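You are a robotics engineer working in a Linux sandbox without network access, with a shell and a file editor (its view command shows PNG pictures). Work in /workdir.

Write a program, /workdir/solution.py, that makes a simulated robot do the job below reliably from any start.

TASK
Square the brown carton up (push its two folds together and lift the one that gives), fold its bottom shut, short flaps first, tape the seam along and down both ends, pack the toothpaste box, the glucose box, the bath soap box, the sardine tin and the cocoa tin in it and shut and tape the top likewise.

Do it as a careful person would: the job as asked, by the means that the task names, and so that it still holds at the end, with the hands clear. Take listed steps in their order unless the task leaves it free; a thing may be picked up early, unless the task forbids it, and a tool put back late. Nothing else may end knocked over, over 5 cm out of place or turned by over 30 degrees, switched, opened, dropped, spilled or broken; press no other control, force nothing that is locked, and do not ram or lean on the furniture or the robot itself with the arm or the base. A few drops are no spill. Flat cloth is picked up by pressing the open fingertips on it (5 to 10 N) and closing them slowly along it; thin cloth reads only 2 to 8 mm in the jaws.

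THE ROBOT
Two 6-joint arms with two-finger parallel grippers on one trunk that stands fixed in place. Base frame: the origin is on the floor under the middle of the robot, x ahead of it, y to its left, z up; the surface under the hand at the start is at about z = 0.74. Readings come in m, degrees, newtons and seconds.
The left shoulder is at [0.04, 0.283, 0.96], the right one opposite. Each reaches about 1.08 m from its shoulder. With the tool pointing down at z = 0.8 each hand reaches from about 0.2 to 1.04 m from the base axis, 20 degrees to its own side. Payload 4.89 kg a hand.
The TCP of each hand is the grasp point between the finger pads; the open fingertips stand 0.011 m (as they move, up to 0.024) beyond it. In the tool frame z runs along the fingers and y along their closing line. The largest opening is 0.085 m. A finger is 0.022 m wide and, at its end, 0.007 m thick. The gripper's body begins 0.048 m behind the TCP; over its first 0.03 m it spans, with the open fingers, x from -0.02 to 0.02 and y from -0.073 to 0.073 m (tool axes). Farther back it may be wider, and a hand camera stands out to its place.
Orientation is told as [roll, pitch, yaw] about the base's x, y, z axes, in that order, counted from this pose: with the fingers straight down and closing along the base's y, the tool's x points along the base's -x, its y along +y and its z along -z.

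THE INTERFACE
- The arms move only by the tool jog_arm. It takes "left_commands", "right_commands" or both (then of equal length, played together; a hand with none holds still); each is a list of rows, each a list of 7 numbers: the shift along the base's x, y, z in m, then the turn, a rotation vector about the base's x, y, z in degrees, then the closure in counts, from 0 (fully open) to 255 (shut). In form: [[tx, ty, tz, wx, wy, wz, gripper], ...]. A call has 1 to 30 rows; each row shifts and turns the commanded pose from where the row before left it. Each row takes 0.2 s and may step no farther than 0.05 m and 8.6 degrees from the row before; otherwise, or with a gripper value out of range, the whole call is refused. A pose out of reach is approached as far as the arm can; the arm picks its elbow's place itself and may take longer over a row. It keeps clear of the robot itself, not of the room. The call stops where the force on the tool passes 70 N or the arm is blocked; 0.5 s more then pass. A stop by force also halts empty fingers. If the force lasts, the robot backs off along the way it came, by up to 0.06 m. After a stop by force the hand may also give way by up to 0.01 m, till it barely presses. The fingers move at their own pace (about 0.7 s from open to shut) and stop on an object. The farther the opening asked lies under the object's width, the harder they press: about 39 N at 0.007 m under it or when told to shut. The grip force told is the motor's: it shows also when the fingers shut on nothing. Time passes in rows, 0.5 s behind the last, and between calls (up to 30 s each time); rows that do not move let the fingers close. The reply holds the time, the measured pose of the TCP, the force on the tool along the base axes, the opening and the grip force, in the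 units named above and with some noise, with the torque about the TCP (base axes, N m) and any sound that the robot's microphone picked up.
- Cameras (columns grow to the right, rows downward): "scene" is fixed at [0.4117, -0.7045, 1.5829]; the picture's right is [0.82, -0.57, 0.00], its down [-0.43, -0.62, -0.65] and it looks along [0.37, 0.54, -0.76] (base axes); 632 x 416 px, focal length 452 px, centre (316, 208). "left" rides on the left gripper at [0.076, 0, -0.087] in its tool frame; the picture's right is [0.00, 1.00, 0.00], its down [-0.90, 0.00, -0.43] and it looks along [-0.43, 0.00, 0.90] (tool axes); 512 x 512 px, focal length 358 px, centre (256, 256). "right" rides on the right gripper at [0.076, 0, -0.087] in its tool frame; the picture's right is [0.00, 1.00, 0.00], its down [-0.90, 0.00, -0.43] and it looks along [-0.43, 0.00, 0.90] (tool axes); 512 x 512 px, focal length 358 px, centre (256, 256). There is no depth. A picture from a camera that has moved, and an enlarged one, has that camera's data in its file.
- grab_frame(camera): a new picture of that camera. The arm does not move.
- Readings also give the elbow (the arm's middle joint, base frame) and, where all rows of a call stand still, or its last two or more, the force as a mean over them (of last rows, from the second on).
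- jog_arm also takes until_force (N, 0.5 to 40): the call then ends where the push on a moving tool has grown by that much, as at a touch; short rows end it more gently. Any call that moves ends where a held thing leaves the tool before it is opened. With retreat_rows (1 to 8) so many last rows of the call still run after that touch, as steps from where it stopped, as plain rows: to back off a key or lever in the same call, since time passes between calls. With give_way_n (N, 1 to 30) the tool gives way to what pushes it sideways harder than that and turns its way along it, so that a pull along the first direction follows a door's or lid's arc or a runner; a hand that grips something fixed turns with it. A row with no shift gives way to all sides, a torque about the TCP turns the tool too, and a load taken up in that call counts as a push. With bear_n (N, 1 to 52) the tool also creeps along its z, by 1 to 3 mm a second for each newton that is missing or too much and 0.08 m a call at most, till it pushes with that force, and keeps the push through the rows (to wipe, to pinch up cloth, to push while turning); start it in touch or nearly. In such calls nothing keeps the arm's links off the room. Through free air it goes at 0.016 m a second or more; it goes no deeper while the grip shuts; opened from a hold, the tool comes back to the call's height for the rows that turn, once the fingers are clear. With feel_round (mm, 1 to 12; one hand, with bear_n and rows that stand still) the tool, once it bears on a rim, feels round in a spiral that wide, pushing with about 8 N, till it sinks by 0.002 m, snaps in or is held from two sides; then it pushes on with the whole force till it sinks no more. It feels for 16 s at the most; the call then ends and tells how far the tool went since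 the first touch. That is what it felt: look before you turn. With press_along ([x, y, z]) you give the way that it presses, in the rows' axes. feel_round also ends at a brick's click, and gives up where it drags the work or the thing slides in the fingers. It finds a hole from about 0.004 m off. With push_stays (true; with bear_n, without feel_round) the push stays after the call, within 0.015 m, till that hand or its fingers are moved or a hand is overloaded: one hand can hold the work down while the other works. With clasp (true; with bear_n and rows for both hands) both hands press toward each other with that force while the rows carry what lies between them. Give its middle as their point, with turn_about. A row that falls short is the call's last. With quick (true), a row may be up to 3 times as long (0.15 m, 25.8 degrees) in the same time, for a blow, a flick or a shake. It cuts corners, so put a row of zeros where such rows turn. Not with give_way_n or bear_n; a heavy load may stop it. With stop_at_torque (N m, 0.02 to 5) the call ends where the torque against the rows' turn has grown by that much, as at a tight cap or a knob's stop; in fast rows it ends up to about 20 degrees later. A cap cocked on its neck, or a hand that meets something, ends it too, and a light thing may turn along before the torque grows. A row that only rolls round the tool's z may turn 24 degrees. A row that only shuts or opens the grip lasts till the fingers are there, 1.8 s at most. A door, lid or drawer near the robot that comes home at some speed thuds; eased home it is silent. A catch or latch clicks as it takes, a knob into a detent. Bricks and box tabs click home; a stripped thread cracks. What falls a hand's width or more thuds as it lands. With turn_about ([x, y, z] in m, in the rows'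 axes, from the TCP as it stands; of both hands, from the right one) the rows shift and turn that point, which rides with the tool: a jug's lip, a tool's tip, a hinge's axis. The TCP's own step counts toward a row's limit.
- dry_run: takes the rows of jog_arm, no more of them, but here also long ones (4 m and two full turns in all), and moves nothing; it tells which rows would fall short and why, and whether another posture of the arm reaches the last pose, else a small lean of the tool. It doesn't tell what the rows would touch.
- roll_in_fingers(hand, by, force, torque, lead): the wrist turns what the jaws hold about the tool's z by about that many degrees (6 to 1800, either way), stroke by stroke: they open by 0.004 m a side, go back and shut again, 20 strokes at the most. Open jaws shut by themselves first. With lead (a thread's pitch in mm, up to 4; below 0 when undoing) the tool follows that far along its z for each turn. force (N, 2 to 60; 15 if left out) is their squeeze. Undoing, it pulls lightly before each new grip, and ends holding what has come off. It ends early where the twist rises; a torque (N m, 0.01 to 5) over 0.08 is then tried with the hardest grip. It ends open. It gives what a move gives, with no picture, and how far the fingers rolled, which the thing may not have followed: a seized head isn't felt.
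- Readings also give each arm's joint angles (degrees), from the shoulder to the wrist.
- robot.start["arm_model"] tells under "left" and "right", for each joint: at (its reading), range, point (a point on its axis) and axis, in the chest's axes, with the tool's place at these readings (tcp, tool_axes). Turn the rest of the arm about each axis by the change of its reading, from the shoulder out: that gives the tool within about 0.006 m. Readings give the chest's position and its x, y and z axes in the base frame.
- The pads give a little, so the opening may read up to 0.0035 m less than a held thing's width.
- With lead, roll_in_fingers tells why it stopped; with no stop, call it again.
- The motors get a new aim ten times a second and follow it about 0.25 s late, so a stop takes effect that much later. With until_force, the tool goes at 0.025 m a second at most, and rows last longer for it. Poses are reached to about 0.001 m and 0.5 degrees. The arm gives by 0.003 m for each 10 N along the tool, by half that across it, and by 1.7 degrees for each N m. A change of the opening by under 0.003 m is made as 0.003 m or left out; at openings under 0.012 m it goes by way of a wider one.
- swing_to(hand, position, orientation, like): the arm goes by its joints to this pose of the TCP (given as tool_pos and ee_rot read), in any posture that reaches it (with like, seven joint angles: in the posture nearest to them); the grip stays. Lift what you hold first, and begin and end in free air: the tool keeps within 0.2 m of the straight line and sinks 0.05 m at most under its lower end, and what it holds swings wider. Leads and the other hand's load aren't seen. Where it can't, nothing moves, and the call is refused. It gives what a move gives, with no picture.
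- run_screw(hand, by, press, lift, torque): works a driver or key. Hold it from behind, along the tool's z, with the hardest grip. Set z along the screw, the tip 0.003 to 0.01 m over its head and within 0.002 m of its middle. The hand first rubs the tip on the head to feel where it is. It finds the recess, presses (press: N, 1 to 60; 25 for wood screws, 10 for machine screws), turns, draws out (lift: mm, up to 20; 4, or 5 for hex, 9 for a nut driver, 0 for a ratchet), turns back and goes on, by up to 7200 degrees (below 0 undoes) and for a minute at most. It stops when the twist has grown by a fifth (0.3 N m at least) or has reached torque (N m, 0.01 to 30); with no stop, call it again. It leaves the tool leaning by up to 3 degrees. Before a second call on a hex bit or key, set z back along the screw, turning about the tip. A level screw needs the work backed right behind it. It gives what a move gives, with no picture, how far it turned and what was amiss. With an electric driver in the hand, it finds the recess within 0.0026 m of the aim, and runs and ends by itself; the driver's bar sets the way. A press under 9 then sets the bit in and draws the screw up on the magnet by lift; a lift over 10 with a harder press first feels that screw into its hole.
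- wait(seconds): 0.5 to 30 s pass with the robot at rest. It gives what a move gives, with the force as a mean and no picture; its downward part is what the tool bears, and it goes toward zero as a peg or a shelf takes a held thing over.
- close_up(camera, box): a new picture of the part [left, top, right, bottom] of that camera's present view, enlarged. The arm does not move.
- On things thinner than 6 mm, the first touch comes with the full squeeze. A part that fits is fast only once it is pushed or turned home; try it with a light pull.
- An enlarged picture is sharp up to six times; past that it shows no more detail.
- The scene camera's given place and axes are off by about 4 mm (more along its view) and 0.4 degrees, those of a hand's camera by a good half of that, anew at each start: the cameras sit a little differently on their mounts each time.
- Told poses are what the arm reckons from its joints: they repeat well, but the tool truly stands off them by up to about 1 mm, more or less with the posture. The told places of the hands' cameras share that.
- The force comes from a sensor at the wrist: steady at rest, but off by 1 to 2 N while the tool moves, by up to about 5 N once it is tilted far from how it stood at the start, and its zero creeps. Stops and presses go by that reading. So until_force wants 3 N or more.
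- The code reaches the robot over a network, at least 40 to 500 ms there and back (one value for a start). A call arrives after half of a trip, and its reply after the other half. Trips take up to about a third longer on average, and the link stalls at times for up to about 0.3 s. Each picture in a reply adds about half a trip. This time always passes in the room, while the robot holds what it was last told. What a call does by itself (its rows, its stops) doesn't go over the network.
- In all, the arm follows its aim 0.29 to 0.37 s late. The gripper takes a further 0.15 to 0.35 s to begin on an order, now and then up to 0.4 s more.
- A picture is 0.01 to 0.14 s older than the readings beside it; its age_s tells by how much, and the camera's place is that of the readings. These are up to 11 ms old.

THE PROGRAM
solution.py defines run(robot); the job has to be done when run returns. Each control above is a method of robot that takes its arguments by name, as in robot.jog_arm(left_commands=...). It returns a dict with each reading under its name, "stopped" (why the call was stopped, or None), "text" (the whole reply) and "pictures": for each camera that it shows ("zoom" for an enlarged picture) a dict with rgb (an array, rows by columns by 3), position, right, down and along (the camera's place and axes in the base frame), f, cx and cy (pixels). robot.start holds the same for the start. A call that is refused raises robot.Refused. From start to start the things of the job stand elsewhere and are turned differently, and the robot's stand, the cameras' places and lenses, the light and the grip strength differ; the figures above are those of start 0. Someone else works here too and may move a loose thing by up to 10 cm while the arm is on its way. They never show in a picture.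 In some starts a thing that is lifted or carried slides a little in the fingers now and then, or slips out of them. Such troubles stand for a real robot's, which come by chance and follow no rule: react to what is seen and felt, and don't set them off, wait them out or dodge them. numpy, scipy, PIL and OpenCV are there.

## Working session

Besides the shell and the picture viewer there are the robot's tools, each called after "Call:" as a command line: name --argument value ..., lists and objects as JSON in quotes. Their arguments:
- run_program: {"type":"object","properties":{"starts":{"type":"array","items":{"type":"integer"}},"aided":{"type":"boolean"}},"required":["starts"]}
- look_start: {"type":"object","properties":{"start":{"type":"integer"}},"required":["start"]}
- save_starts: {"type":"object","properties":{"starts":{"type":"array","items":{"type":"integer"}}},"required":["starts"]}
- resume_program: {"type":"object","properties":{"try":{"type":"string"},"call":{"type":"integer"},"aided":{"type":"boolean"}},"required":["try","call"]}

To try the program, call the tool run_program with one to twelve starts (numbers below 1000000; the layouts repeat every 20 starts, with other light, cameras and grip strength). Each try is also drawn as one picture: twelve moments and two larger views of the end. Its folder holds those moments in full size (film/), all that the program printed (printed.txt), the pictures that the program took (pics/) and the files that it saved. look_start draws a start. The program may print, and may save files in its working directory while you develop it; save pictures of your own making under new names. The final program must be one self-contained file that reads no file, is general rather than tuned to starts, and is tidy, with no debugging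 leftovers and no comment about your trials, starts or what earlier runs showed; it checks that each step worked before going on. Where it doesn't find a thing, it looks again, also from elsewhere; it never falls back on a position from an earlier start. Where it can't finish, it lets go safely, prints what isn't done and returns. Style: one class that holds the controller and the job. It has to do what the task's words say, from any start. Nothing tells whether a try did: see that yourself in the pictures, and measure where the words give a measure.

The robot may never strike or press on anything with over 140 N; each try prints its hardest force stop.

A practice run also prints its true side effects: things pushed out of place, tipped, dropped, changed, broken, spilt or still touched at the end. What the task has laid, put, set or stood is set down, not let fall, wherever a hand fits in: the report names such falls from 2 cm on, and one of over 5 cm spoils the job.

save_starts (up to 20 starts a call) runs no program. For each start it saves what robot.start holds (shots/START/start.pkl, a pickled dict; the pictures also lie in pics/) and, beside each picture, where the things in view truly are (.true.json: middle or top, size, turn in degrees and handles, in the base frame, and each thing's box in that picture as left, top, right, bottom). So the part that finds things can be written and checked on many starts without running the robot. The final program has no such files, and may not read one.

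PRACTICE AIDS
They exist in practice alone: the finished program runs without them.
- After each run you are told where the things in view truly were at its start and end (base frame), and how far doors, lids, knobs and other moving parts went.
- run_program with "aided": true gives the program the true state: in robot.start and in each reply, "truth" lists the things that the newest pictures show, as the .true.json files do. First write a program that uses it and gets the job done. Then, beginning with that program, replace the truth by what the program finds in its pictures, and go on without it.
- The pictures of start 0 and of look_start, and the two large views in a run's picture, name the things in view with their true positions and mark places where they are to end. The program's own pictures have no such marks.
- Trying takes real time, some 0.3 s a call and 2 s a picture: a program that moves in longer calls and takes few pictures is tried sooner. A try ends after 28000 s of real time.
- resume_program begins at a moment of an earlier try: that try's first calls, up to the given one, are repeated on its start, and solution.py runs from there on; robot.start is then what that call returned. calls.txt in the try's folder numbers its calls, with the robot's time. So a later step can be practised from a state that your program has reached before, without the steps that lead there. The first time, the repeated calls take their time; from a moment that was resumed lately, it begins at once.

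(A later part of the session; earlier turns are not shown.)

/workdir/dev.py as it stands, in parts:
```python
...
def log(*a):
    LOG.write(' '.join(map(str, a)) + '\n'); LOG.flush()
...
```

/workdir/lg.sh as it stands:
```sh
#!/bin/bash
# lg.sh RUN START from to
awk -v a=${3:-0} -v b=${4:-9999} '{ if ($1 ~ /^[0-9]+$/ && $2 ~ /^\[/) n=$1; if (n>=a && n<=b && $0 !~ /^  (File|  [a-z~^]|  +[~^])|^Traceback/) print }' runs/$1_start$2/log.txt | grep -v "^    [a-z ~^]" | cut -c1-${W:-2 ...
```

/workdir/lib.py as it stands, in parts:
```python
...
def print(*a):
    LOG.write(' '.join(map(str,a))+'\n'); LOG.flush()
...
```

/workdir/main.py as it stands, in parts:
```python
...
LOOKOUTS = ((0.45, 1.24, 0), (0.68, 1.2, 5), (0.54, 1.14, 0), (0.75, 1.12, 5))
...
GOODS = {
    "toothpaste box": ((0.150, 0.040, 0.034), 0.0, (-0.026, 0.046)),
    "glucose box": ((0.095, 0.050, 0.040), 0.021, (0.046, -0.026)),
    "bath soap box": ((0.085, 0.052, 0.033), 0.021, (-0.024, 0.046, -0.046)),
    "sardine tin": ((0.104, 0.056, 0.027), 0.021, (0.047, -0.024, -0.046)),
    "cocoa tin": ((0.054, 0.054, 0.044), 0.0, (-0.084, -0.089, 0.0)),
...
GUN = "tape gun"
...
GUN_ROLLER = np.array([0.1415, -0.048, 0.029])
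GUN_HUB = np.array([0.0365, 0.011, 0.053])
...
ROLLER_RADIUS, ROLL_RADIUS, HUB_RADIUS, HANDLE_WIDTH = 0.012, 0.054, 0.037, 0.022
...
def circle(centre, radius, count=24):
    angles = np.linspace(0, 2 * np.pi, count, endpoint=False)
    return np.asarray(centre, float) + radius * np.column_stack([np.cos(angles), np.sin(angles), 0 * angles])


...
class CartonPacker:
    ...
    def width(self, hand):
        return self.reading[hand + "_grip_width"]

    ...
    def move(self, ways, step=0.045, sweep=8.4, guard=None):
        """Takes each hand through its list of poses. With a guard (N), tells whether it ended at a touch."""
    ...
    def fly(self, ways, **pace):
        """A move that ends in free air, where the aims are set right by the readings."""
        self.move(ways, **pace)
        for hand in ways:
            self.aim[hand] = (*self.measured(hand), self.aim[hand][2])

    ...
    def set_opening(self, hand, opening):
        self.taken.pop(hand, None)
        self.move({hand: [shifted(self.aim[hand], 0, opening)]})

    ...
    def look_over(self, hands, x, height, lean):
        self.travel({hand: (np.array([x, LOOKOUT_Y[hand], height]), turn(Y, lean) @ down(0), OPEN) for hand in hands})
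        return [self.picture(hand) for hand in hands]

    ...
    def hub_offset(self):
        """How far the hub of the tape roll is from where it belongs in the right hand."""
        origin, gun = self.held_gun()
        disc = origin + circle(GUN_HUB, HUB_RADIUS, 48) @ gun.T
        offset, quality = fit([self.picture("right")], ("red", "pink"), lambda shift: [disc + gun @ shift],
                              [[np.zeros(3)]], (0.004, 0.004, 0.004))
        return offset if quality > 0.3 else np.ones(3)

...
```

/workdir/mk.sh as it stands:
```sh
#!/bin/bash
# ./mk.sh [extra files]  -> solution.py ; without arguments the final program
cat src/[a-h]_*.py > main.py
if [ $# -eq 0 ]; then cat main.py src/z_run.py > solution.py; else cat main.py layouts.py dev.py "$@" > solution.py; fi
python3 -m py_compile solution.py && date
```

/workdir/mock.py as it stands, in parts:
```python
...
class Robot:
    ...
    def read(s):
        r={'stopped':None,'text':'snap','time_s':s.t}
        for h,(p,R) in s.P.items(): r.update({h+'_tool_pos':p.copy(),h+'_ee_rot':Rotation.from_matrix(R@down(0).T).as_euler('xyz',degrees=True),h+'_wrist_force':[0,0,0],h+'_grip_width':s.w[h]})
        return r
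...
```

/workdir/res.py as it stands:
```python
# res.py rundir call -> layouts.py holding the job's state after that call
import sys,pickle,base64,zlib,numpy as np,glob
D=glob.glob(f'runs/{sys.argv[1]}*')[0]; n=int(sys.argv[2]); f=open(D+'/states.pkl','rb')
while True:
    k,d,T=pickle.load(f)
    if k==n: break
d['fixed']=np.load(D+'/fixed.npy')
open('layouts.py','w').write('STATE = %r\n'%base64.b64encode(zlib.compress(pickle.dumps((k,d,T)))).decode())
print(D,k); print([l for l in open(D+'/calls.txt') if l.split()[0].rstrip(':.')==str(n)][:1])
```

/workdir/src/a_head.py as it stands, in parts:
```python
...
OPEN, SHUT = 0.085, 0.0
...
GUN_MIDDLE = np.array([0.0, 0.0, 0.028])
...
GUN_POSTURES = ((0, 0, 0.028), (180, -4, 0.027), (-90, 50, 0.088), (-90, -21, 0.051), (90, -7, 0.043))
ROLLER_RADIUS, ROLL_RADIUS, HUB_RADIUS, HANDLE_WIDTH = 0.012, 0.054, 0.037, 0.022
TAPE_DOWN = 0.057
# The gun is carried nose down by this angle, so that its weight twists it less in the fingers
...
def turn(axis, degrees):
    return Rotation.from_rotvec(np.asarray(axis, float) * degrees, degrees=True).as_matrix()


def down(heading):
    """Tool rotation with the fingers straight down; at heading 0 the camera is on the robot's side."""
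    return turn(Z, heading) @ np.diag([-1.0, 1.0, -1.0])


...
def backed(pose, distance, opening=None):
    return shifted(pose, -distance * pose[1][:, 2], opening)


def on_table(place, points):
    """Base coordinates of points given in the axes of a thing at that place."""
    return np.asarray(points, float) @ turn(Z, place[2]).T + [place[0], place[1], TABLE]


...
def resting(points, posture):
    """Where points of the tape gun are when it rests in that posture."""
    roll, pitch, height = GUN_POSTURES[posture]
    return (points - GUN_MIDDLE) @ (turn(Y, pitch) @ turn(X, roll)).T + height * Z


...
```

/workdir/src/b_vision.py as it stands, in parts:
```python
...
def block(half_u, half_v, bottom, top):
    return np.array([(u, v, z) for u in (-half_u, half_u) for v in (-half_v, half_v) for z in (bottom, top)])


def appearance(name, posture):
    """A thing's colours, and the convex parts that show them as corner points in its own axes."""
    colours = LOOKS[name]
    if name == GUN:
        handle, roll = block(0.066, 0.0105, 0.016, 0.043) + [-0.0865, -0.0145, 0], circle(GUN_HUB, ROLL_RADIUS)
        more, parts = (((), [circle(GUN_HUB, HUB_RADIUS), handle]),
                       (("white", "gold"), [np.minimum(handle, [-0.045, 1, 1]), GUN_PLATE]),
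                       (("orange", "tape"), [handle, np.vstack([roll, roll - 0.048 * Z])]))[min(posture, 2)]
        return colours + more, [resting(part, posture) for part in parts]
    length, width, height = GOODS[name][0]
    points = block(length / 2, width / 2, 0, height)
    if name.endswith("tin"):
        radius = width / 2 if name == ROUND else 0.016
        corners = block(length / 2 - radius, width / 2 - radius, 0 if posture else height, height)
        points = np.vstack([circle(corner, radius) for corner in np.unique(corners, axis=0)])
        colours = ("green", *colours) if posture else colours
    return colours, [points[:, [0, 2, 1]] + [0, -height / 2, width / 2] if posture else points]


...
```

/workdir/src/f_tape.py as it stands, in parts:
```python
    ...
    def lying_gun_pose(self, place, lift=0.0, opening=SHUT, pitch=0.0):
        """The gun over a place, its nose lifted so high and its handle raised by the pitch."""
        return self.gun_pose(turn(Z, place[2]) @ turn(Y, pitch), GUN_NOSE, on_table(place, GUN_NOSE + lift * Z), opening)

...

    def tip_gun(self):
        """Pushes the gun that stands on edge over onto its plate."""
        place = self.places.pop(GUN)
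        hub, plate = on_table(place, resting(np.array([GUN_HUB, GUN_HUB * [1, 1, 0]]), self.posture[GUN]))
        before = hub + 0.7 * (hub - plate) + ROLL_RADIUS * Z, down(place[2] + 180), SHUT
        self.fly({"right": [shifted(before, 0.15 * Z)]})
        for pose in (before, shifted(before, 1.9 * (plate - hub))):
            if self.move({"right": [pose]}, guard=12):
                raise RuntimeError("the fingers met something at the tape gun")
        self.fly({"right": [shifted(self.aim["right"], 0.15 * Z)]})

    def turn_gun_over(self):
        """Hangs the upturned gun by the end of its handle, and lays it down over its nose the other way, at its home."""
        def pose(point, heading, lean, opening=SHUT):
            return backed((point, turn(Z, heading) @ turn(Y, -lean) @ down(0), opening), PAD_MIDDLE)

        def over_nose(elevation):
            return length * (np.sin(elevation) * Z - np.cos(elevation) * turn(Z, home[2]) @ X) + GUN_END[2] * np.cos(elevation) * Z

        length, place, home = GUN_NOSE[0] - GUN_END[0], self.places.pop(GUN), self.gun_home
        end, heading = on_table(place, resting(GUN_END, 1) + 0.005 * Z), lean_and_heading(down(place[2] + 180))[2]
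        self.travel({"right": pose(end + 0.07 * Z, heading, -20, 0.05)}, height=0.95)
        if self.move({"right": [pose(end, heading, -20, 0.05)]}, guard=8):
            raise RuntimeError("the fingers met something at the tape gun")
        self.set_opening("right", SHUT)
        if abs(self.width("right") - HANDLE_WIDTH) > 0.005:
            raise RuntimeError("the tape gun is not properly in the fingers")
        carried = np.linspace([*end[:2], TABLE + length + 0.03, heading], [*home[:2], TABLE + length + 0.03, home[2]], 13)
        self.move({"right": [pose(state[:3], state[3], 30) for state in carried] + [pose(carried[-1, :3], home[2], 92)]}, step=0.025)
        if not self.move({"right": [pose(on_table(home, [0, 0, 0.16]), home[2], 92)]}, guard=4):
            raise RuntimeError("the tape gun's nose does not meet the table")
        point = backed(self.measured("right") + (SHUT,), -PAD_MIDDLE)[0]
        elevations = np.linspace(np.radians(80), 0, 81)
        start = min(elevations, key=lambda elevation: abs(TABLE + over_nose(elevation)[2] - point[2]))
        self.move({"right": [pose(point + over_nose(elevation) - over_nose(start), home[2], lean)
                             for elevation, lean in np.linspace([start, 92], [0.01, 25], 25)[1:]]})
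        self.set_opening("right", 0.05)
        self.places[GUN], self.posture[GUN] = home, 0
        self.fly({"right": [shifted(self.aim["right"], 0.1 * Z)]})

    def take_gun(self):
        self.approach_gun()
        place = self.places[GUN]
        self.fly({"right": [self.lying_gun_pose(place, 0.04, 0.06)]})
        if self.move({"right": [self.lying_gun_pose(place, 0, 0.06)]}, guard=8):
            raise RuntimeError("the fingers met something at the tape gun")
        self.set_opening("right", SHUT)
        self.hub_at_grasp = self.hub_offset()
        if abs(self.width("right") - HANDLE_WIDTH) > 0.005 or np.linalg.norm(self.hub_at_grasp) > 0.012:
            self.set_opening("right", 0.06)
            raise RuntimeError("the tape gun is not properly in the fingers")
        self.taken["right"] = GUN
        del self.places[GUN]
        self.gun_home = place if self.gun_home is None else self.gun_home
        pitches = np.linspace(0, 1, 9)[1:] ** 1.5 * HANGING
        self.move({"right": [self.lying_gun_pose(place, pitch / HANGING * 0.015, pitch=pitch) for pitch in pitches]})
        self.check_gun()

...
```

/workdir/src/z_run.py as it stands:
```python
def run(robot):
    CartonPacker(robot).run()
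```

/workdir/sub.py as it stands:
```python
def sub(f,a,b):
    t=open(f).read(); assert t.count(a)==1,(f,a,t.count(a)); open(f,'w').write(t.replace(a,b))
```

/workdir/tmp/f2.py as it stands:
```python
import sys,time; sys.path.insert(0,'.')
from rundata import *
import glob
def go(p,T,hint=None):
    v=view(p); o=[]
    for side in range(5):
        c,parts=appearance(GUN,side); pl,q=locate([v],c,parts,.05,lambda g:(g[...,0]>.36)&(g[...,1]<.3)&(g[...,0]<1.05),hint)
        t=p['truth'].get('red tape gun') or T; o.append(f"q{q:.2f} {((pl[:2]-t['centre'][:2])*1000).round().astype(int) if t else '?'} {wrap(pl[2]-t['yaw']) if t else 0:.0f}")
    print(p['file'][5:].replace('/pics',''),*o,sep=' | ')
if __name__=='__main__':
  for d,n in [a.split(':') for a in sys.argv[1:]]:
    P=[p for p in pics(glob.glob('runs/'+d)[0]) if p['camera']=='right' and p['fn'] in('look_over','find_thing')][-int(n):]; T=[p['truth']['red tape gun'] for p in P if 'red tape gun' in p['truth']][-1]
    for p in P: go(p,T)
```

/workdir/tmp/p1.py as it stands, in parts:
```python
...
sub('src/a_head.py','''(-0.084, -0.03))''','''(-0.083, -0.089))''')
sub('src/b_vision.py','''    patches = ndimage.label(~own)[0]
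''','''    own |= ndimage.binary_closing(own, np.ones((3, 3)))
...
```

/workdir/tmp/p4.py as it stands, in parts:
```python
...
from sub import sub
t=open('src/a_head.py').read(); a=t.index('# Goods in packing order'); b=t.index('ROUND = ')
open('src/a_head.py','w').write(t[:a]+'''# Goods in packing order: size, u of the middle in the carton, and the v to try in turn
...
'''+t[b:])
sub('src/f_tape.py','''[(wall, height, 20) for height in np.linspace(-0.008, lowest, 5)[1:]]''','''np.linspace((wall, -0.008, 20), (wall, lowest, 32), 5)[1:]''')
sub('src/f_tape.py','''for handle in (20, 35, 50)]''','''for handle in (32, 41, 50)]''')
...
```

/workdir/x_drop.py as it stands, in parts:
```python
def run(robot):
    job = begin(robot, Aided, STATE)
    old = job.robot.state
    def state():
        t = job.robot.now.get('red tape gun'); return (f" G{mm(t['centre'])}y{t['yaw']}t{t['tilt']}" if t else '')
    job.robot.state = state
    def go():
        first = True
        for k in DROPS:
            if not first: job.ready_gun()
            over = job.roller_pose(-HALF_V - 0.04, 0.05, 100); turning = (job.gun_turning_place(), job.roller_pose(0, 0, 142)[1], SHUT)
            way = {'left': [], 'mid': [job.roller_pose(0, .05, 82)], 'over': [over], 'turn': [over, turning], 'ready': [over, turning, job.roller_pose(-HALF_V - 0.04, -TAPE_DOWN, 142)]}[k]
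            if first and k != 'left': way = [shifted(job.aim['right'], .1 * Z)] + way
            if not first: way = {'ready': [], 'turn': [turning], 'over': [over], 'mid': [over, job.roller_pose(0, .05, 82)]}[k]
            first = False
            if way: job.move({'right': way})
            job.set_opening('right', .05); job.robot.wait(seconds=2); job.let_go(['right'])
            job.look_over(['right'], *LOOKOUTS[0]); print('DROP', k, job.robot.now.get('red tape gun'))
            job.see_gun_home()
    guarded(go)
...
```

View /workdir/tmp/m.png

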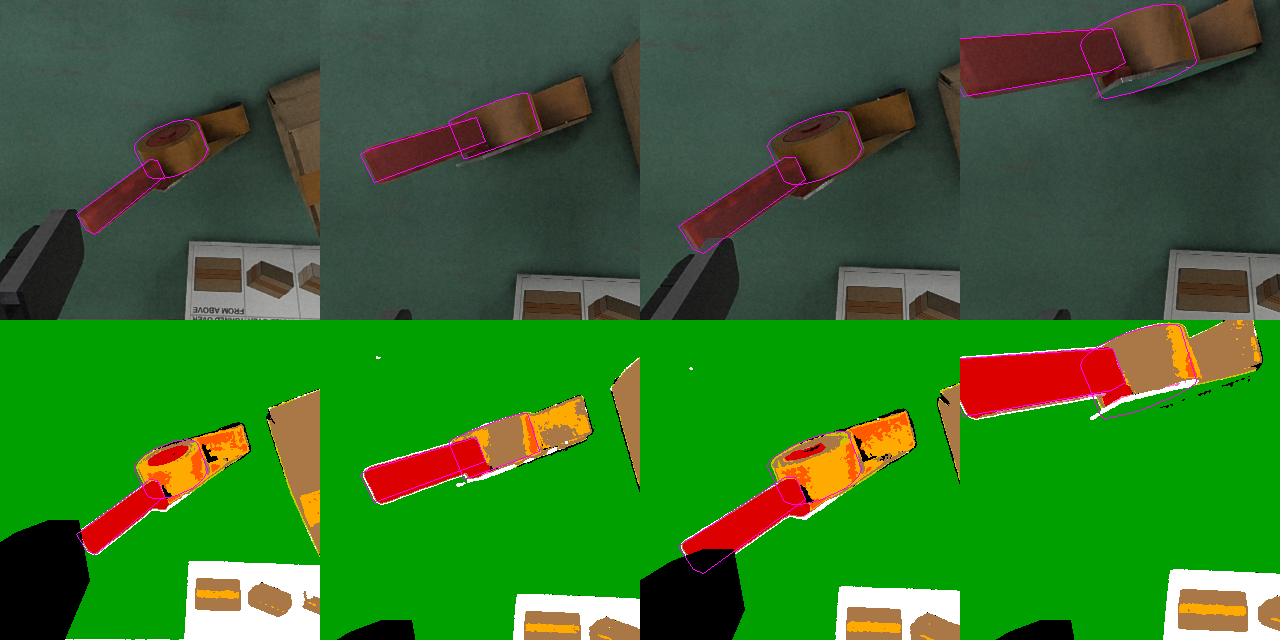

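```bash
cd /workdir && python3 - <<'E'
from sub import sub
B='src/b_vision.py'
sub(B,'''        handle, roll = block(0.066, 0.0105, 0.016, 0.043) + [-0.0865, -0.0145, 0], circle(GUN_HUB, ROLL_RADIUS)
''','''        handle = block(0.066, 0.0105, 0.016, 0.043) + [-0.0865, -0.0145, 0]
        head = np.vstack([circle(GUN_HUB, ROLL_RADIUS), circle([*GUN_ROLLER[:2], GUN_HUB[2]], ROLLER_RADIUS, 8)])
''')
sub(B,'''(("orange", "tape"), [handle, np.vstack([roll, roll - 0.048 * Z])]))''','''(("orange", "tape", "card"), [handle, np.vstack([head, head - 0.048 * Z])]))''')
E
./mk.sh; OMP_NUM_THREADS=1 python3 tmp/f2.py 032_start63:6 029_start59:5 031_start41:3 031_start60:4
```

```text
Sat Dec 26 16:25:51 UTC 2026
032_start63/199_right.png | q0.45 [ 132 -134] -175 | q0.60 [ 122 -108] 10 | q0.82 [0 4] -2 | q0.39 [18 -4] 28 | q0.30 [ 38 -13] 20
032_start63/202_right.png | q0.23 [ 88 -53] -159 | q0.15 [ 52 -31] -150 | q0.33 [ 48 -46] -131 | q0.48 [ 0 14] -167 | q0.28 [17  0] -166
032_start63/204_right.png | q0.41 [ 81 -58] 9 | q0.43 [ 126 -140] -168 | q0.83 [0 4] -2 | q0.41 [18 -3] 28 | q0.33 [ 38 -13] 20
032_start63/206_right.png | q0.22 [ 26 -88] 158 | q0.33 [  42 -112] -14 | q0.82 [-1  5] -1 | q0.46 [ 0 -3] -4 | q0.55 [  3 -15] -2
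032_start63/208_right.png | q0.39 [ 69 -63] 3 | q0.37 [  94 -118] -166 | q0.81 [-1  6] -2 | q0.40 [15 -7] 21 | q0.35 [ 27 -13] 14
032_start63/211_right.png | q0.21 [ -2 -81] -31 | q0.47 [  11 -136] -25 | q0.66 [-1  4] 1 | q0.27 [-14  -9] -14 | q0.47 [-16 -19] -9
029_start59/176_right.png | q0.28 [-16 -13] -70 | q0.76 [ 1 -2] -2 | q0.00 [-646  645] -146 | q0.16 [ 164 -135] 180 | q0.33 [ 169 -136] 179
029_start59/179_right.png | q0.21 [18  3] -24 | q0.76 [1 1] -2 | q0.38 [-41  72] -172 | q0.30 [ 70 -39] 161 | q0.38 [ 122 -225] 39
029_start59/181_right.png | q0.23 [12  6] -21 | q0.69 [-1  2] -2 | q0.28 [15 41] 152 | q0.28 [31  7] -21 | q0.23 [ 177 -170] 168
029_start59/183_right.png | q0.03 [45 30] -2 | q0.75 [1 1] -2 | q0.29 [-29  73] -178 | q0.29 [ 6 20] -15 | q0.46 [ 190 -127] -173
029_start59/185_right.png | q0.14 [  71 -111] -86 | q0.68 [1 1] -3 | q0.24 [-60  80] 58 | q0.11 [-112   91] 12 | q0.21 [ 150 -152] 167
031_start41/191_right.png | q0.99 [-2 -3] 0 | q0.31 [-20 -12] 10 | q0.38 [ 72 -37] -9 | q0.47 [ -4 -13] 3 | q0.38 [-18  -5] 5
031_start41/345_right.png | q1.00 [-1 -3] 1 | q0.31 [-19 -11] 10 | q0.39 [ 74 -38] -8 | q0.44 [ -4 -14] 2 | q0.38 [-18  -6] 5
031_start41/407_right.png | q0.99 [-2 -3] 1 | q0.33 [-21 -12] 11 | q0.39 [ 70 -36] -8 | q0.46 [ -5 -13] 3 | q0.38 [-18  -6] 5
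031_start60/150_right.png | q0.99 [2 1] 1 | q0.38 [-13 -12] 10 | q0.39 [ 85 -18] -8 | q0.45 [  2 -13] 1 | q0.39 [-16  -8] 4
031_start60/224_right.png | q0.99 [3 0] 0 | q0.36 [-13 -13] 9 | q0.38 [ 86 -16] -9 | q0.47 [  3 -12] 1 | q0.39 [-15  -8] 4
031_start60/388_right.png | q0.98 [3 0] 0 | q0.36 [-12 -13] 10 | q0.39 [ 86 -16] -9 | q0.46 [  3 -12] 2 | q0.37 [-15  -8] 4
031_start60/458_right.png | q0.99 [2 0] 1 | q0.37 [-13 -13] 10 | q0.39 [ 84 -14] -8 | q0.46 [  2 -11] 2 | q0.37 [-15  -8] 4
```

```bash
cd /workdir; python3 - <<'E'
from sub import sub
sub('x_drop.py',"    old = job.robot.state\n","    job.posture = dict.fromkeys([GUN, *GOODS], 0); job.places.pop(GUN, 0)\n")
sub('x_drop.py',"job.look_over(['right'], *LOOKOUTS[0]); print('DROP', k, job.robot.now.get('red tape gun'))","log('DROP', k)")
E
./mk.sh x_drop.py
```

```text
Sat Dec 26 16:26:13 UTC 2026
```

Call:
resume_program --try "runs/031_start63" --call 156 --aided true

```text
start 63: the program ran to its end; ended at 439 s after 65 calls; force stops 0; side effects: none; picture: runs/033_start63/film.png
truly, at the start (base frame, m): toothpaste box middle [0.7, 0.159, 0.757], turned -20.0 degrees; brown carton inside top [0.598, -0.217, 0.828], turned -86.0 degrees; glucose box middle [0.635, -0.016, 0.76], turned -37.0 degrees; bath soap box middle [0.513, -0.025, 0.756], turned 120.0 degrees; sardine tin middle [0.525, 0.12, 0.753], turned -135.0 degrees; cocoa tin middle [0.769, -0.033, 0.762], turned 43.0 degrees; brown carton back bottom flap middle [0.561, -0.39, 0.752], turned to 0.0 degrees (shut 90.0, open 0.0); brown carton right bottom flap middle [0.567, -0.425, 0.745], turned to -0.0 degrees (shut 90.0, open 0.0); brown carton back wall middle [0.655, -0.383, 0.752], turned to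 178.0 degrees (shut 90.0, open 0.0); brown carton front bottom flap middle [0.549, -0.221, 0.742], turned to 0.0 degrees (shut 90.0, open 0.0); red tape gun middle [0.628, -0.581, 0.769], turned 23.0 degrees; brown carton left bottom flap middle [0.55, -0.186, 0.749], turned to 0.0 degrees (shut 90.0, open 0.0); brown carton back top flap middle [0.748, -0.377, 0.752], turned to 0.0 degrees (shut 90.0, open 0.0); brown carton left wall middle [0.64, -0.179, 0.749], turned to 2.0 degrees (shut 90.0, open 0.0); brown carton front top flap middle [0.736, -0.207, 0.742], turned to 0.0 degrees (shut 90.0, open 0.0); brown carton left top flap middle [0.729, -0.172, 0.749], turned to 0.0 degrees (shut 90.0, open 0.0)
truly, at the end (base frame, m): brown carton middle [0.491, -0.241, 0.876], turned -69.0 degrees; toothpaste box middle [0.7, 0.159, 0.757], turned -20.0 degrees; sardine tin middle [0.525, 0.12, 0.753], turned -135.0 degrees; red tape gun middle [0.874, -0.5, 0.769], turned 117.0 degrees; brown carton right wall middle [0.616, -0.323, 0.876], turned to 89.7 degrees (shut 90.0, open 0.0); carton leaflet middle [0.99, -0.282, 0.873], turned -84.0 degrees; brown carton right bottom flap middle [0.601, -0.283, 0.923], turned to 89.9 degrees (shut 90.0, open 0.0); brown carton left wall middle [0.528, -0.096, 0.876], turned to 89.7 degrees (shut 90.0, open 0.0); brown carton left bottom flap middle [0.543, -0.137, 0.923], turned to 89.9 degrees (shut 90.0, open 0.0); brown carton right top flap middle [0.616, -0.323, 0.787], turned to -0.0 degrees (shut 90.0, open 0.0); brown carton back bottom flap middle [0.613, -0.194, 0.927], turned to 90.2 degrees (shut 90.0, open 0.0); brown carton left top flap middle [0.528, -0.096, 0.787], turned to -0.0 degrees (shut 90.0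, open 0.0); brown carton back wall middle [0.653, -0.179, 0.876], turned to 90.3 degrees (shut 90.0, open 0.0); brown carton front bottom flap middle [0.531, -0.225, 0.927], turned to 90.2 degrees (shut 90.0, open 0.0)
truly, parts that move: brown carton back bottom flap turns from 90 (shut) to 0 (open) degrees: 0 at the start, 0 to 90.2 on the way, 90.2 at the end; brown carton right bottom flap turns from 90 (shut) to 0 (open) degrees: -0 at the start, -0 to 89.9 on the way, 89.9 at the end; brown carton back wall turns from 90 (shut) to 0 (open) degrees: 178 at the start, 90.3 to 178 on the way, 90.3 at the end; brown carton front bottom flap turns from 90 (shut) to 0 (open) degrees: 0 at the start, 0 to 90.2 on the way, 90.2 at the end; brown carton left bottom flap turns from 90 (shut) to 0 (open) degrees: 0 at the start, 0 to 89.9 on the way, 89.9 at the end; brown carton back top flap turns from 90 (shut) to 0 (open) degrees: 0 at the start, 0 to 1.4 on the way, 1.4 at the end; brown carton left wall turns from 90 (shut) to 0 (open) degrees: 2 at the start, 2 to 89.7 on the way, 89.7 at the end; brown carton front top flap turns from 90 (shut) to 0 (open) degrees: 0 at the start, 0 to 0.3 on the way, 0.3 at the end
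olution.py", line 482, in travel
    self.fly(ways)
    ~~~~~~~~^^^^^^
  File "solution.py", line 471, in fly
    self.move(ways, **pace)
    ~~~~~~~~~^^^^^^^^^^^^^^
  File "solution.py", line 465, in move
    raise RuntimeError(stop or "a pose is out of reach")
RuntimeError: a pose is out of reach
```

```bash
cd /workdir && W=150 ./lg.sh 033 63 | grep -vE "let_go|look_over|hub|take_gun|MISHAP None"; cat runs/033_start63/printed.txt | tail -5
```

```text
157 [281] go:1504 R(658,-601,979) F(-1.8,0.3,-1.3) w22 M0.61 g32   G(662,-575,939)y110.0t90
158 [283] go:1505 R(658,-601,979) F(-0.9,0.0,0.6) w51   G(634,-529,835)y113.0t90
DROP turn
   thing tape gun [  0.6225  -0.5177 107.1965] P2 q0.83 (-0,4,-2) on
   thing tape gun [  0.6225  -0.517  108.1544] P2 q0.82 (-1,5,-1) on
   thing tape gun [  0.622   -0.5169 107.2504] P2 q0.81 (-1,5,-2) on
   thing tape gun [  0.6222  -0.5183 109.8813] P2 q0.65 (-1,4,1) on
171 [308] approach_gun:855 R(649,-553,1021) F(1.1,0.6,2.6) w60   G(623,-522,827)y109.0t90
   thing tape gun [  0.624   -0.5185 107.9529] P2 q0.84 (1,3,-1) on
173 [310] tip_gun:872 R(559,-524,997) F(0.4,0.2,1.0) w0   G(623,-522,827)y109.0t90
174 [317] tip_gun:874 R(561,-524,847) F(-0.1,-0.6,1.0) w0   G(623,-522,827)y109.0t90
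175 [322] tip_gun:874 R(656,-492,847) F(-1.9,0.0,1.8) w0   G(697,-500,827)y103.0t90
176 [324] tip_gun:876 R(656,-492,997) F(-0.1,0.0,0.2) w0   G(697,-500,827)y103.0t90
   thing tape gun [  0.6966  -0.497  101.5653] P2 q0.83 (-0,3,-1) on
   thing tape gun [  0.6965  -0.4958 102.6121] P2 q0.80 (-0,4,-0) on
   thing tape gun [  0.6956  -0.4958 101.6833] P2 q0.80 (-1,4,-1) on
   thing tape gun [  0.6963  -0.4959 102.988 ] P2 q0.85 (-1,4,-0) on
185 [341] approach_gun:855 R(720,-533,1021) F(0.7,0.3,2.7) w61   G(697,-500,827)y103.0t90
   thing tape gun [  0.6974  -0.4965 102.9199] P2 q0.84 (0,3,-0) on
187 [345] tip_gun:872 R(633,-496,998) F(-0.2,0.1,1.2) w0   G(697,-500,827)y103.0t90
188 [352] tip_gun:874 R(634,-496,846) F(-0.2,-0.4,1.3) w0   G(697,-500,827)y103.0t90
189 [356] tip_gun:874 R(732,-472,846) F(-1.3,-0.5,1.8) w0   G(771,-487,827)y93.0t90
190 [358] tip_gun:876 R(732,-473,996) F(0.4,0.6,0.2) w0   G(771,-487,827)y93.0t90
   thing tape gun [ 0.7722 -0.4842 91.5004] P2 q0.81 (1,3,-1) on
   thing tape gun [ 0.7712 -0.4839 92.6387] P2 q0.81 (0,3,-0) on
   thing tape gun [ 0.7717 -0.4845 91.5859] P2 q0.82 (1,2,-1) on
   thing tape gun [ 0.7712 -0.484  93.0545] P2 q0.80 (0,3,0) on
199 [377] approach_gun:855 R(788,-526,1021) F(0.7,1.5,1.5) w60   G(771,-487,827)y93.0t90
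   thing tape gun [ 0.7725 -0.484  93.3979] P2 q0.85 (1,3,0) on
201 [379] tip_gun:872 R(709,-473,998) F(-0.4,-0.3,1.4) w0   G(771,-487,827)y93.0t90
202 [386] tip_gun:874 R(710,-472,847) F(0.2,0.3,1.7) w0   G(771,-487,827)y93.0t90
203 [391] tip_gun:874 R(810,-466,847) F(-0.3,-0.6,1.2) w0   G(847,-486,830)y107.0t75
204 [393] tip_gun:876 R(810,-466,997) F(0.6,0.1,0.4) w0   G(813,-487,827)y84.0t90
   thing tape gun [ 0.8162 -0.4834 79.6557] P2 q0.67 (3,4,-4) on
   thing tape gun [ 0.8143 -0.4831 82.2106] P2 q0.75 (1,4,-2) on
   thing tape gun [ 0.8155 -0.4832 79.5152] P2 q0.66 (2,4,-4) on
   thing tape gun [ 0.8136 -0.4836 82.7954] P2 q0.73 (1,3,-1) on
213 [414] approach_gun:855 R(824,-526,1022) F(-0.1,0.1,1.8) w60   G(813,-487,827)y84.0t90
   thing tape gun [ 0.8148 -0.4834 83.6995] P2 q0.84 (2,4,-0) on
215 [417] tip_gun:872 R(754,-461,998) F(-0.2,-0.5,0.6) w0   G(813,-487,827)y84.0t90
216 [424] tip_gun:874 R(755,-462,846) F(-0.1,0.1,0.5) w0   G(813,-487,827)y84.0t90
217 [429] tip_gun:874 R(854,-473,846) F(0.3,0.5,0.5) w0   G(874,-500,769)y117.0t0
218 [431] tip_gun:876 R(855,-473,996) F(-0.3,-0.2,-0.3) w0   G(874,-500,769)y117.0t0
   thing tape gun [  0.8761  -0.4975 116.7587]  q0.88 (2,3,-0) on
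221 [439] approach_gun:855 R(851,-518,1046) F(0.9,-0.6,1.6) w61 ## right hand out of reach, approached as far as the arm can: row 12 (row 12: joint 3 
RuntimeError: a pose is out of reach

    ~~~~~~~~~^^^^^^^^^^^^^^
  File "solution.py", line 465, in move
    raise RuntimeError(stop or "a pose is out of reach")
RuntimeError: a pose is out of reach
```

```bash
cd /workdir && python3 - <<'E'
F='src/f_tape.py'; t=open(F).read(); a=t.index('    def tip_gun'); b=t.index('    def turn_gun_over')
t=t[:a]+'''    def tip_gun(self):
        """Takes the gun that stands on edge by its roll, carries it to its home and tips it onto its plate."""
        def pose(place, lift, opening=SHUT, tilt=0.0):
            rotation = turn(X, -side * tilt)
            point = on_table(place, edge + rotation @ (grip - edge) + lift * Z)
            return point, turn(Z, place[2]) @ rotation @ down(180), opening

        start, posture = self.places.pop(GUN), self.posture[GUN]
        side = np.sign(GUN_POSTURES[posture][0])
        grip, edge = resting(GUN_HUB, posture) * [1, 0, 1] + [0.015, 0, 0.045], side * GUN_MIDDLE[2] * Y
        goal = self.gun_home * [1, 1, 0] + [0, -0.06 * side, 15]
        self.fly({"right": [pose(start, 0.15, OPEN)]})
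        self.grip_gun(pose(start, 0, OPEN), ROLL_WIDTH)
        self.move({"right": [pose(start, 0.02), pose(goal, 0.02)] + [pose(goal, 0.003, tilt=tilt) for tilt in range(0, 46, 5)]}, step=0.025)
        self.set_opening("right", OPEN)
        self.fly({"right": [backed(self.aim["right"], 0.07)]}, step=0.015)

'''+t[b:]
t=t.replace('''        if self.move({"right": [pose(end, heading, -20, 0.05)]}, guard=8):
            raise RuntimeError("the fingers met something at the tape gun")
        self.set_opening("right", SHUT)
        if abs(self.width("right") - HANDLE_WIDTH) > 0.005:
            raise RuntimeError("the tape gun is not properly in the fingers")
''','''        self.grip_gun(pose(end, heading, -20, 0.05), HANDLE_WIDTH)
''').replace('''        if self.move({"right": [self.lying_gun_pose(place, 0, 0.06)]}, guard=8):
            raise RuntimeError("the fingers met something at the tape gun")
        self.set_opening("right", SHUT)
        self.hub_at_grasp = self.hub_offset()
        if abs(self.width("right") - HANDLE_WIDTH) > 0.005 or np.linalg.norm(self.hub_at_grasp) > 0.012:
            self.set_opening("right", 0.06)
            raise RuntimeError("the tape gun is not properly in the fingers")
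''','''        self.grip_gun(self.lying_gun_pose(place, 0, 0.06), HANDLE_WIDTH)
        self.hub_at_grasp = self.hub_offset()
        if np.linalg.norm(self.hub_at_grasp) > 0.012:
            raise RuntimeError("the tape gun is not seen where it belongs in the fingers")
''').replace('''    def tip_gun(self):''','''    def grip_gun(self, pose, width):
        if self.move({"right": [pose]}, guard=8):
            raise RuntimeError("the fingers met something at the tape gun")
        self.set_opening("right", SHUT)
        if abs(self.width("right") - width) > 0.005:
            raise RuntimeError("the tape gun is not properly in the fingers")

    def tip_gun(self):''')
open(F,'w').write(t)
from sub import sub
sub('src/a_head.py','''ROLLER_RADIUS, ROLL_RADIUS, HUB_RADIUS, HANDLE_WIDTH = 0.012, 0.054, 0.037, 0.022
''','''ROLLER_RADIUS, ROLL_RADIUS, HUB_RADIUS = 0.012, 0.054, 0.037
HANDLE_WIDTH, ROLL_WIDTH = 0.022, 0.054
''')
E
./mk.sh x_drop.py
```

```text
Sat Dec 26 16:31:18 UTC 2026
```

Call:
resume_program --try "runs/031_start63" --call 156 --aided true

```text
start 63: the program ran to its end; ended at 492 s after 103 calls; force stops 0; side effects: school gun is still touched; picture: runs/034_start63/film.png
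truly, at the start (base frame, m): toothpaste box middle [0.7, 0.159, 0.757], turned -20.0 degrees; brown carton inside top [0.598, -0.217, 0.828], turned -86.0 degrees; glucose box middle [0.635, -0.016, 0.76], turned -37.0 degrees; bath soap box middle [0.513, -0.025, 0.756], turned 120.0 degrees; sardine tin middle [0.525, 0.12, 0.753], turned -135.0 degrees; cocoa tin middle [0.769, -0.033, 0.762], turned 43.0 degrees; brown carton back bottom flap middle [0.561, -0.39, 0.752], turned to 0.0 degrees (shut 90.0, open 0.0); brown carton right bottom flap middle [0.567, -0.425, 0.745], turned to -0.0 degrees (shut 90.0, open 0.0); brown carton back wall middle [0.655, -0.383, 0.752], turned to 178.0 degrees (shut 90.0, open 0.0); brown carton front bottom flap middle [0.549, -0.221, 0.742], turned to 0.0 degrees (shut 90.0, open 0.0); red tape gun middle [0.628, -0.581, 0.769], turned 23.0 degrees; brown carton left bottom flap middle [0.55, -0.186, 0.749], turned to 0.0 degrees (shut 90.0, open 0.0); brown carton back top flap middle [0.748, -0.377, 0.752], turned to 0.0 degrees (shut 90.0, open 0.0); brown carton left wall middle [0.64, -0.179, 0.749], turned to 2.0 degrees (shut 90.0, open 0.0); brown carton front top flap middle [0.736, -0.207, 0.742], turned to 0.0 degrees (shut 90.0, open 0.0); brown carton left top flap middle [0.729, -0.172, 0.749], turned to 0.0 degrees (shut 90.0, open 0.0)
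truly, at the end (base frame, m): brown carton middle [0.489, -0.234, 0.876], turned -69.0 degrees; toothpaste box middle [0.7, 0.159, 0.757], turned -20.0 degrees; brown carton inside top [0.57, -0.203, 0.921], turned -69.0 degrees; bath soap box middle [0.422, 0.018, 0.756], turned 120.0 degrees; red tape gun middle [0.674, -0.491, 0.917], turned 112.0 degrees; brown carton right wall middle [0.613, -0.318, 0.876], turned to 89.7 degrees (shut 90.0, open 0.0); brown carton right top flap middle [0.613, -0.317, 0.787], turned to 1.3 degrees (shut 90.0, open 0.0); brown carton front bottom flap middle [0.529, -0.219, 0.927], turned to 90.1 degrees (shut 90.0, open 0.0); brown carton back bottom flap middle [0.611, -0.188, 0.927], turned to 90.1 degrees (shut 90.0, open 0.0); brown carton back wall middle [0.651, -0.173, 0.876], turned to 90.3 degrees (shut 90.0, open 0.0); brown carton left wall middle [0.527, -0.09, 0.876], turned to 89.7 degrees (shut 90.0, open 0.0); brown carton left bottom flap middle [0.542, -0.13, 0.923], turned to 89.9 degrees (shut 90.0, open 0.0); brown carton front top flap middle [0.489, -0.234, 0.783], turned to 0.3 degrees (shut 90.0, open 0.0); carton leaflet middle [0.954, -0.284, 0.873], turned -93.0 degrees; brown carton back top flap middle [0.65, -0.174, 0.783], turned to 1.4 degrees (shut 90.0, open 0.0); brown carton left top flap middle [0.527, -0.09, 0.787], turned to -0.0 degrees (shut 90.0, open 0.0)
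truly, parts that move: brown carton back bottom flap turns from 90 (shut) to 0 (open) degrees: 0 at the start, 0 to 90.2 on the way, 90.1 at the end; brown carton right bottom flap turns from 90 (shut) to 0 (open) degrees: -0 at the start, -0 to 89.9 on the way, 89.9 at the end; brown carton back wall turns from 90 (shut) to 0 (open) degrees: 178 at the start, 90.3 to 178 on the way, 90.3 at the end; brown carton front bottom flap turns from 90 (shut) to 0 (open) degrees: 0 at the start, 0 to 90.2 on the way, 90.1 at the end; brown carton left bottom flap turns from 90 (shut) to 0 (open) degrees: 0 at the start, 0 to 89.9 on the way, 89.9 at the end; brown carton back top flap turns from 90 (shut) to 0 (open) degrees: 0 at the start, 0 to 1.4 on the way, 1.4 at the end; brown carton left wall turns from 90 (shut) to 0 (open) degrees: 2 at the start, 2 to 89.7 on the way, 89.7 at the end; brown carton front top flap turns from 90 (shut) to 0 (open) degrees: 0 at the start, 0 to 0.3 on the way, 0.3 at the end
st: job.ready_gun()
                  ~~~~~~~~~~~~~^^
  File "solution.py", line 950, in ready_gun
    self.check_gun()
    ~~~~~~~~~~~~~~^^
  File "solution.py", line 938, in check_gun
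    raise RuntimeError("the tape gun has slid in the fingers")
RuntimeError: the tape gun has slid in the fingers
```

```bash
cd /workdir && W=150 ./lg.sh 034 63 | grep -vE "let_go|look_over|hub|take_gun|MISHAP None|approach_gun|return_gun" | sed -E 's/ F\([^)]*\)//; s/\[ .*\] / /' | head -90; cat runs/034_start63/printed.txt | tail -2
```

```text
157 [281] go:1511 R(658,-601,979) w22 M0.66 g32   G(662,-576,939)y110.0t90
158 [282] go:1512 R(658,-601,979) w51   G(625,-520,830)y115.0t90
DROP turn
   thing tape gun  P2 q0.83 (-0,5,-2) on
   thing tape gun  P2 q0.83 (-0,5,-1) on
   thing tape gun  P2 q0.79 (-1,6,-2) on
   thing tape gun  P2 q0.70 (-2,4,1) on
   thing tape gun  P2 q0.84 (1,4,-1) on
173 [312] tip_gun:886 R(612,-491,988) w85   G(621,-523,827)y110.0t90
174 [319] grip_gun:869 R(613,-490,838) w85   G(621,-523,827)y110.0t90
175 [321] grip_gun:871 R(613,-490,838) w54   G(622,-523,827)y109.0t90
176 [327] tip_gun:888 R(678,-588,831) w54   G(643,-589,825)y54.0t45
177 [328] tip_gun:889 R(679,-588,832) w85   G(627,-624,791)y83.0t49
178 [330] tip_gun:890 R(691,-635,881) w85   G(671,-625,769)y85.0t0
   thing tape gun   q0.93 (1,1,-0) on
   thing tape gun   q0.99 (2,1,0) on
   thing tape gun   q0.99 (2,1,0) on
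187 [350] grip_gun:869 R(684,-667,781) w60   G(671,-625,769)y85.0t0
188 [352] grip_gun:871 R(684,-667,781) w22 M0.22 g32   G(670,-625,769)y85.0t0
   thing tape gun   q0.99 (2,-1,1) on
   thing tape gun   q0.99 (1,-1,1) on
201 [373] grip_gun:869 R(595,-612,780) w60   G(626,-580,769)y23.0t0
202 [375] grip_gun:871 R(595,-612,780) w22 M0.29 g32   G(626,-579,769)y23.0t0
206 [385] ready_gun:948 R(657,-600,979) w22 M0.57 g33   G(656,-574,940)y113.0t85
207 [387] ready_gun:948 R(671,-517,956) w22 M0.53 g33   G(673,-492,916)y112.0t90
209 [388] go:1512 R(672,-517,956) w51   G(651,-458,833)y112.0t90
DROP ready
   thing tape gun  P3 q0.83 (6,-21,1) on
   thing tape gun  P3 q0.85 (1,1,0) on
   thing tape gun  P3 q0.83 (1,0,1) on
   thing tape gun  P3 q0.75 (0,2,1) on
   thing tape gun  P3 q0.88 (2,1,0) on
224 [417] tip_gun:886 R(647,-521,989) w85   G(658,-573,789)y104.0t90
225 [424] grip_gun:869 R(646,-520,838) w85   G(658,-573,789)y104.0t90
226 [427] grip_gun:871 R(646,-520,839) w54   G(657,-573,789)y105.0t90
227 [432] tip_gun:888 R(699,-582,832) w54   G(637,-562,798)y0.0t46
228 [434] tip_gun:889 R(698,-583,832) w85   G(641,-568,789)y-2.0t42
229 [435] tip_gun:890 R(711,-630,882) w85   G(649,-616,769)y5.0t0
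   thing tape gun   q0.98 (0,-1,-0) on
   thing tape gun   q0.99 (1,-2,0) on
   thing tape gun   q0.99 (0,-2,0) on
238 [457] grip_gun:869 R(610,-636,780) w61   G(649,-616,769)y5.0t0
239 [458] grip_gun:871 R(610,-636,780) w22 M0.36 g33   G(649,-615,769)y5.0t0
   thing tape gun   q0.99 (2,-1,0) on
   thing tape gun   q0.99 (2,-1,0) on
252 [478] grip_gun:869 R(595,-610,781) w60   G(626,-579,769)y24.0t0
253 [480] grip_gun:871 R(595,-610,781) w22 M0.52 g33   G(626,-577,769)y24.0t0
257 [490] ready_gun:948 R(657,-601,980) w22 M0.50 g33   G(657,-574,941)y113.0t86
258 [492] ready_gun:948 R(672,-516,956) w22 M0.51 g32   G(674,-491,917)y112.0t90
RuntimeError: the tape gun has slid in the fingers

RuntimeError: the tape gun has slid in the fingers
```

```bash
cd /workdir; ls; cat mk.sh; wc -l src/*.py; ls runs | tail -20
```

```text
__pycache__
data.py
dev.py
e1.py
e10.py
e11.py
e12.py
e2.py
e3.py
e4.py
e5.py
e6.py
e7.py
e8.py
e9.py
flaps.py
gaps.py
geo.py
ik.py
kin.py
layouts.py
lg.sh
lib.py
main.py
mk.sh
mock.py
mock2.py
mont.py
pics
res.py
rundata.py
runs
shots
show.sh
sm.sh
solution.py
src
src_v1
src_v2
src_v3
src_v4
start0
sub.py
tmp
vis.py
x_drop.py
x_full.py
x_res.py
#!/bin/bash
# ./mk.sh [extra files]  -> solution.py ; without arguments the final program
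cat src/[a-h]_*.py > main.py
if [ $# -eq 0 ]; then cat main.py src/z_run.py > solution.py; else cat main.py layouts.py dev.py "$@" > solution.py; fi
python3 -m py_compile solution.py && date
  176 src/a_head.py
  212 src/b_vision.py
  119 src/c_motion.py
  119 src/d_look.py
  199 src/e_carton.py
  216 src/f_tape.py
  253 src/g_goods.py
  107 src/h_job.py
    2 src/z_run.py
 1403 total
029_start40
029_start43
029_start52
029_start53
029_start54
029_start55
029_start57
029_start59
030_start59
031_start41
031_start60
031_start62
031_start63
031_start64
031_start65
031_start66
031_start67
032_start63
033_start63
034_start63
```

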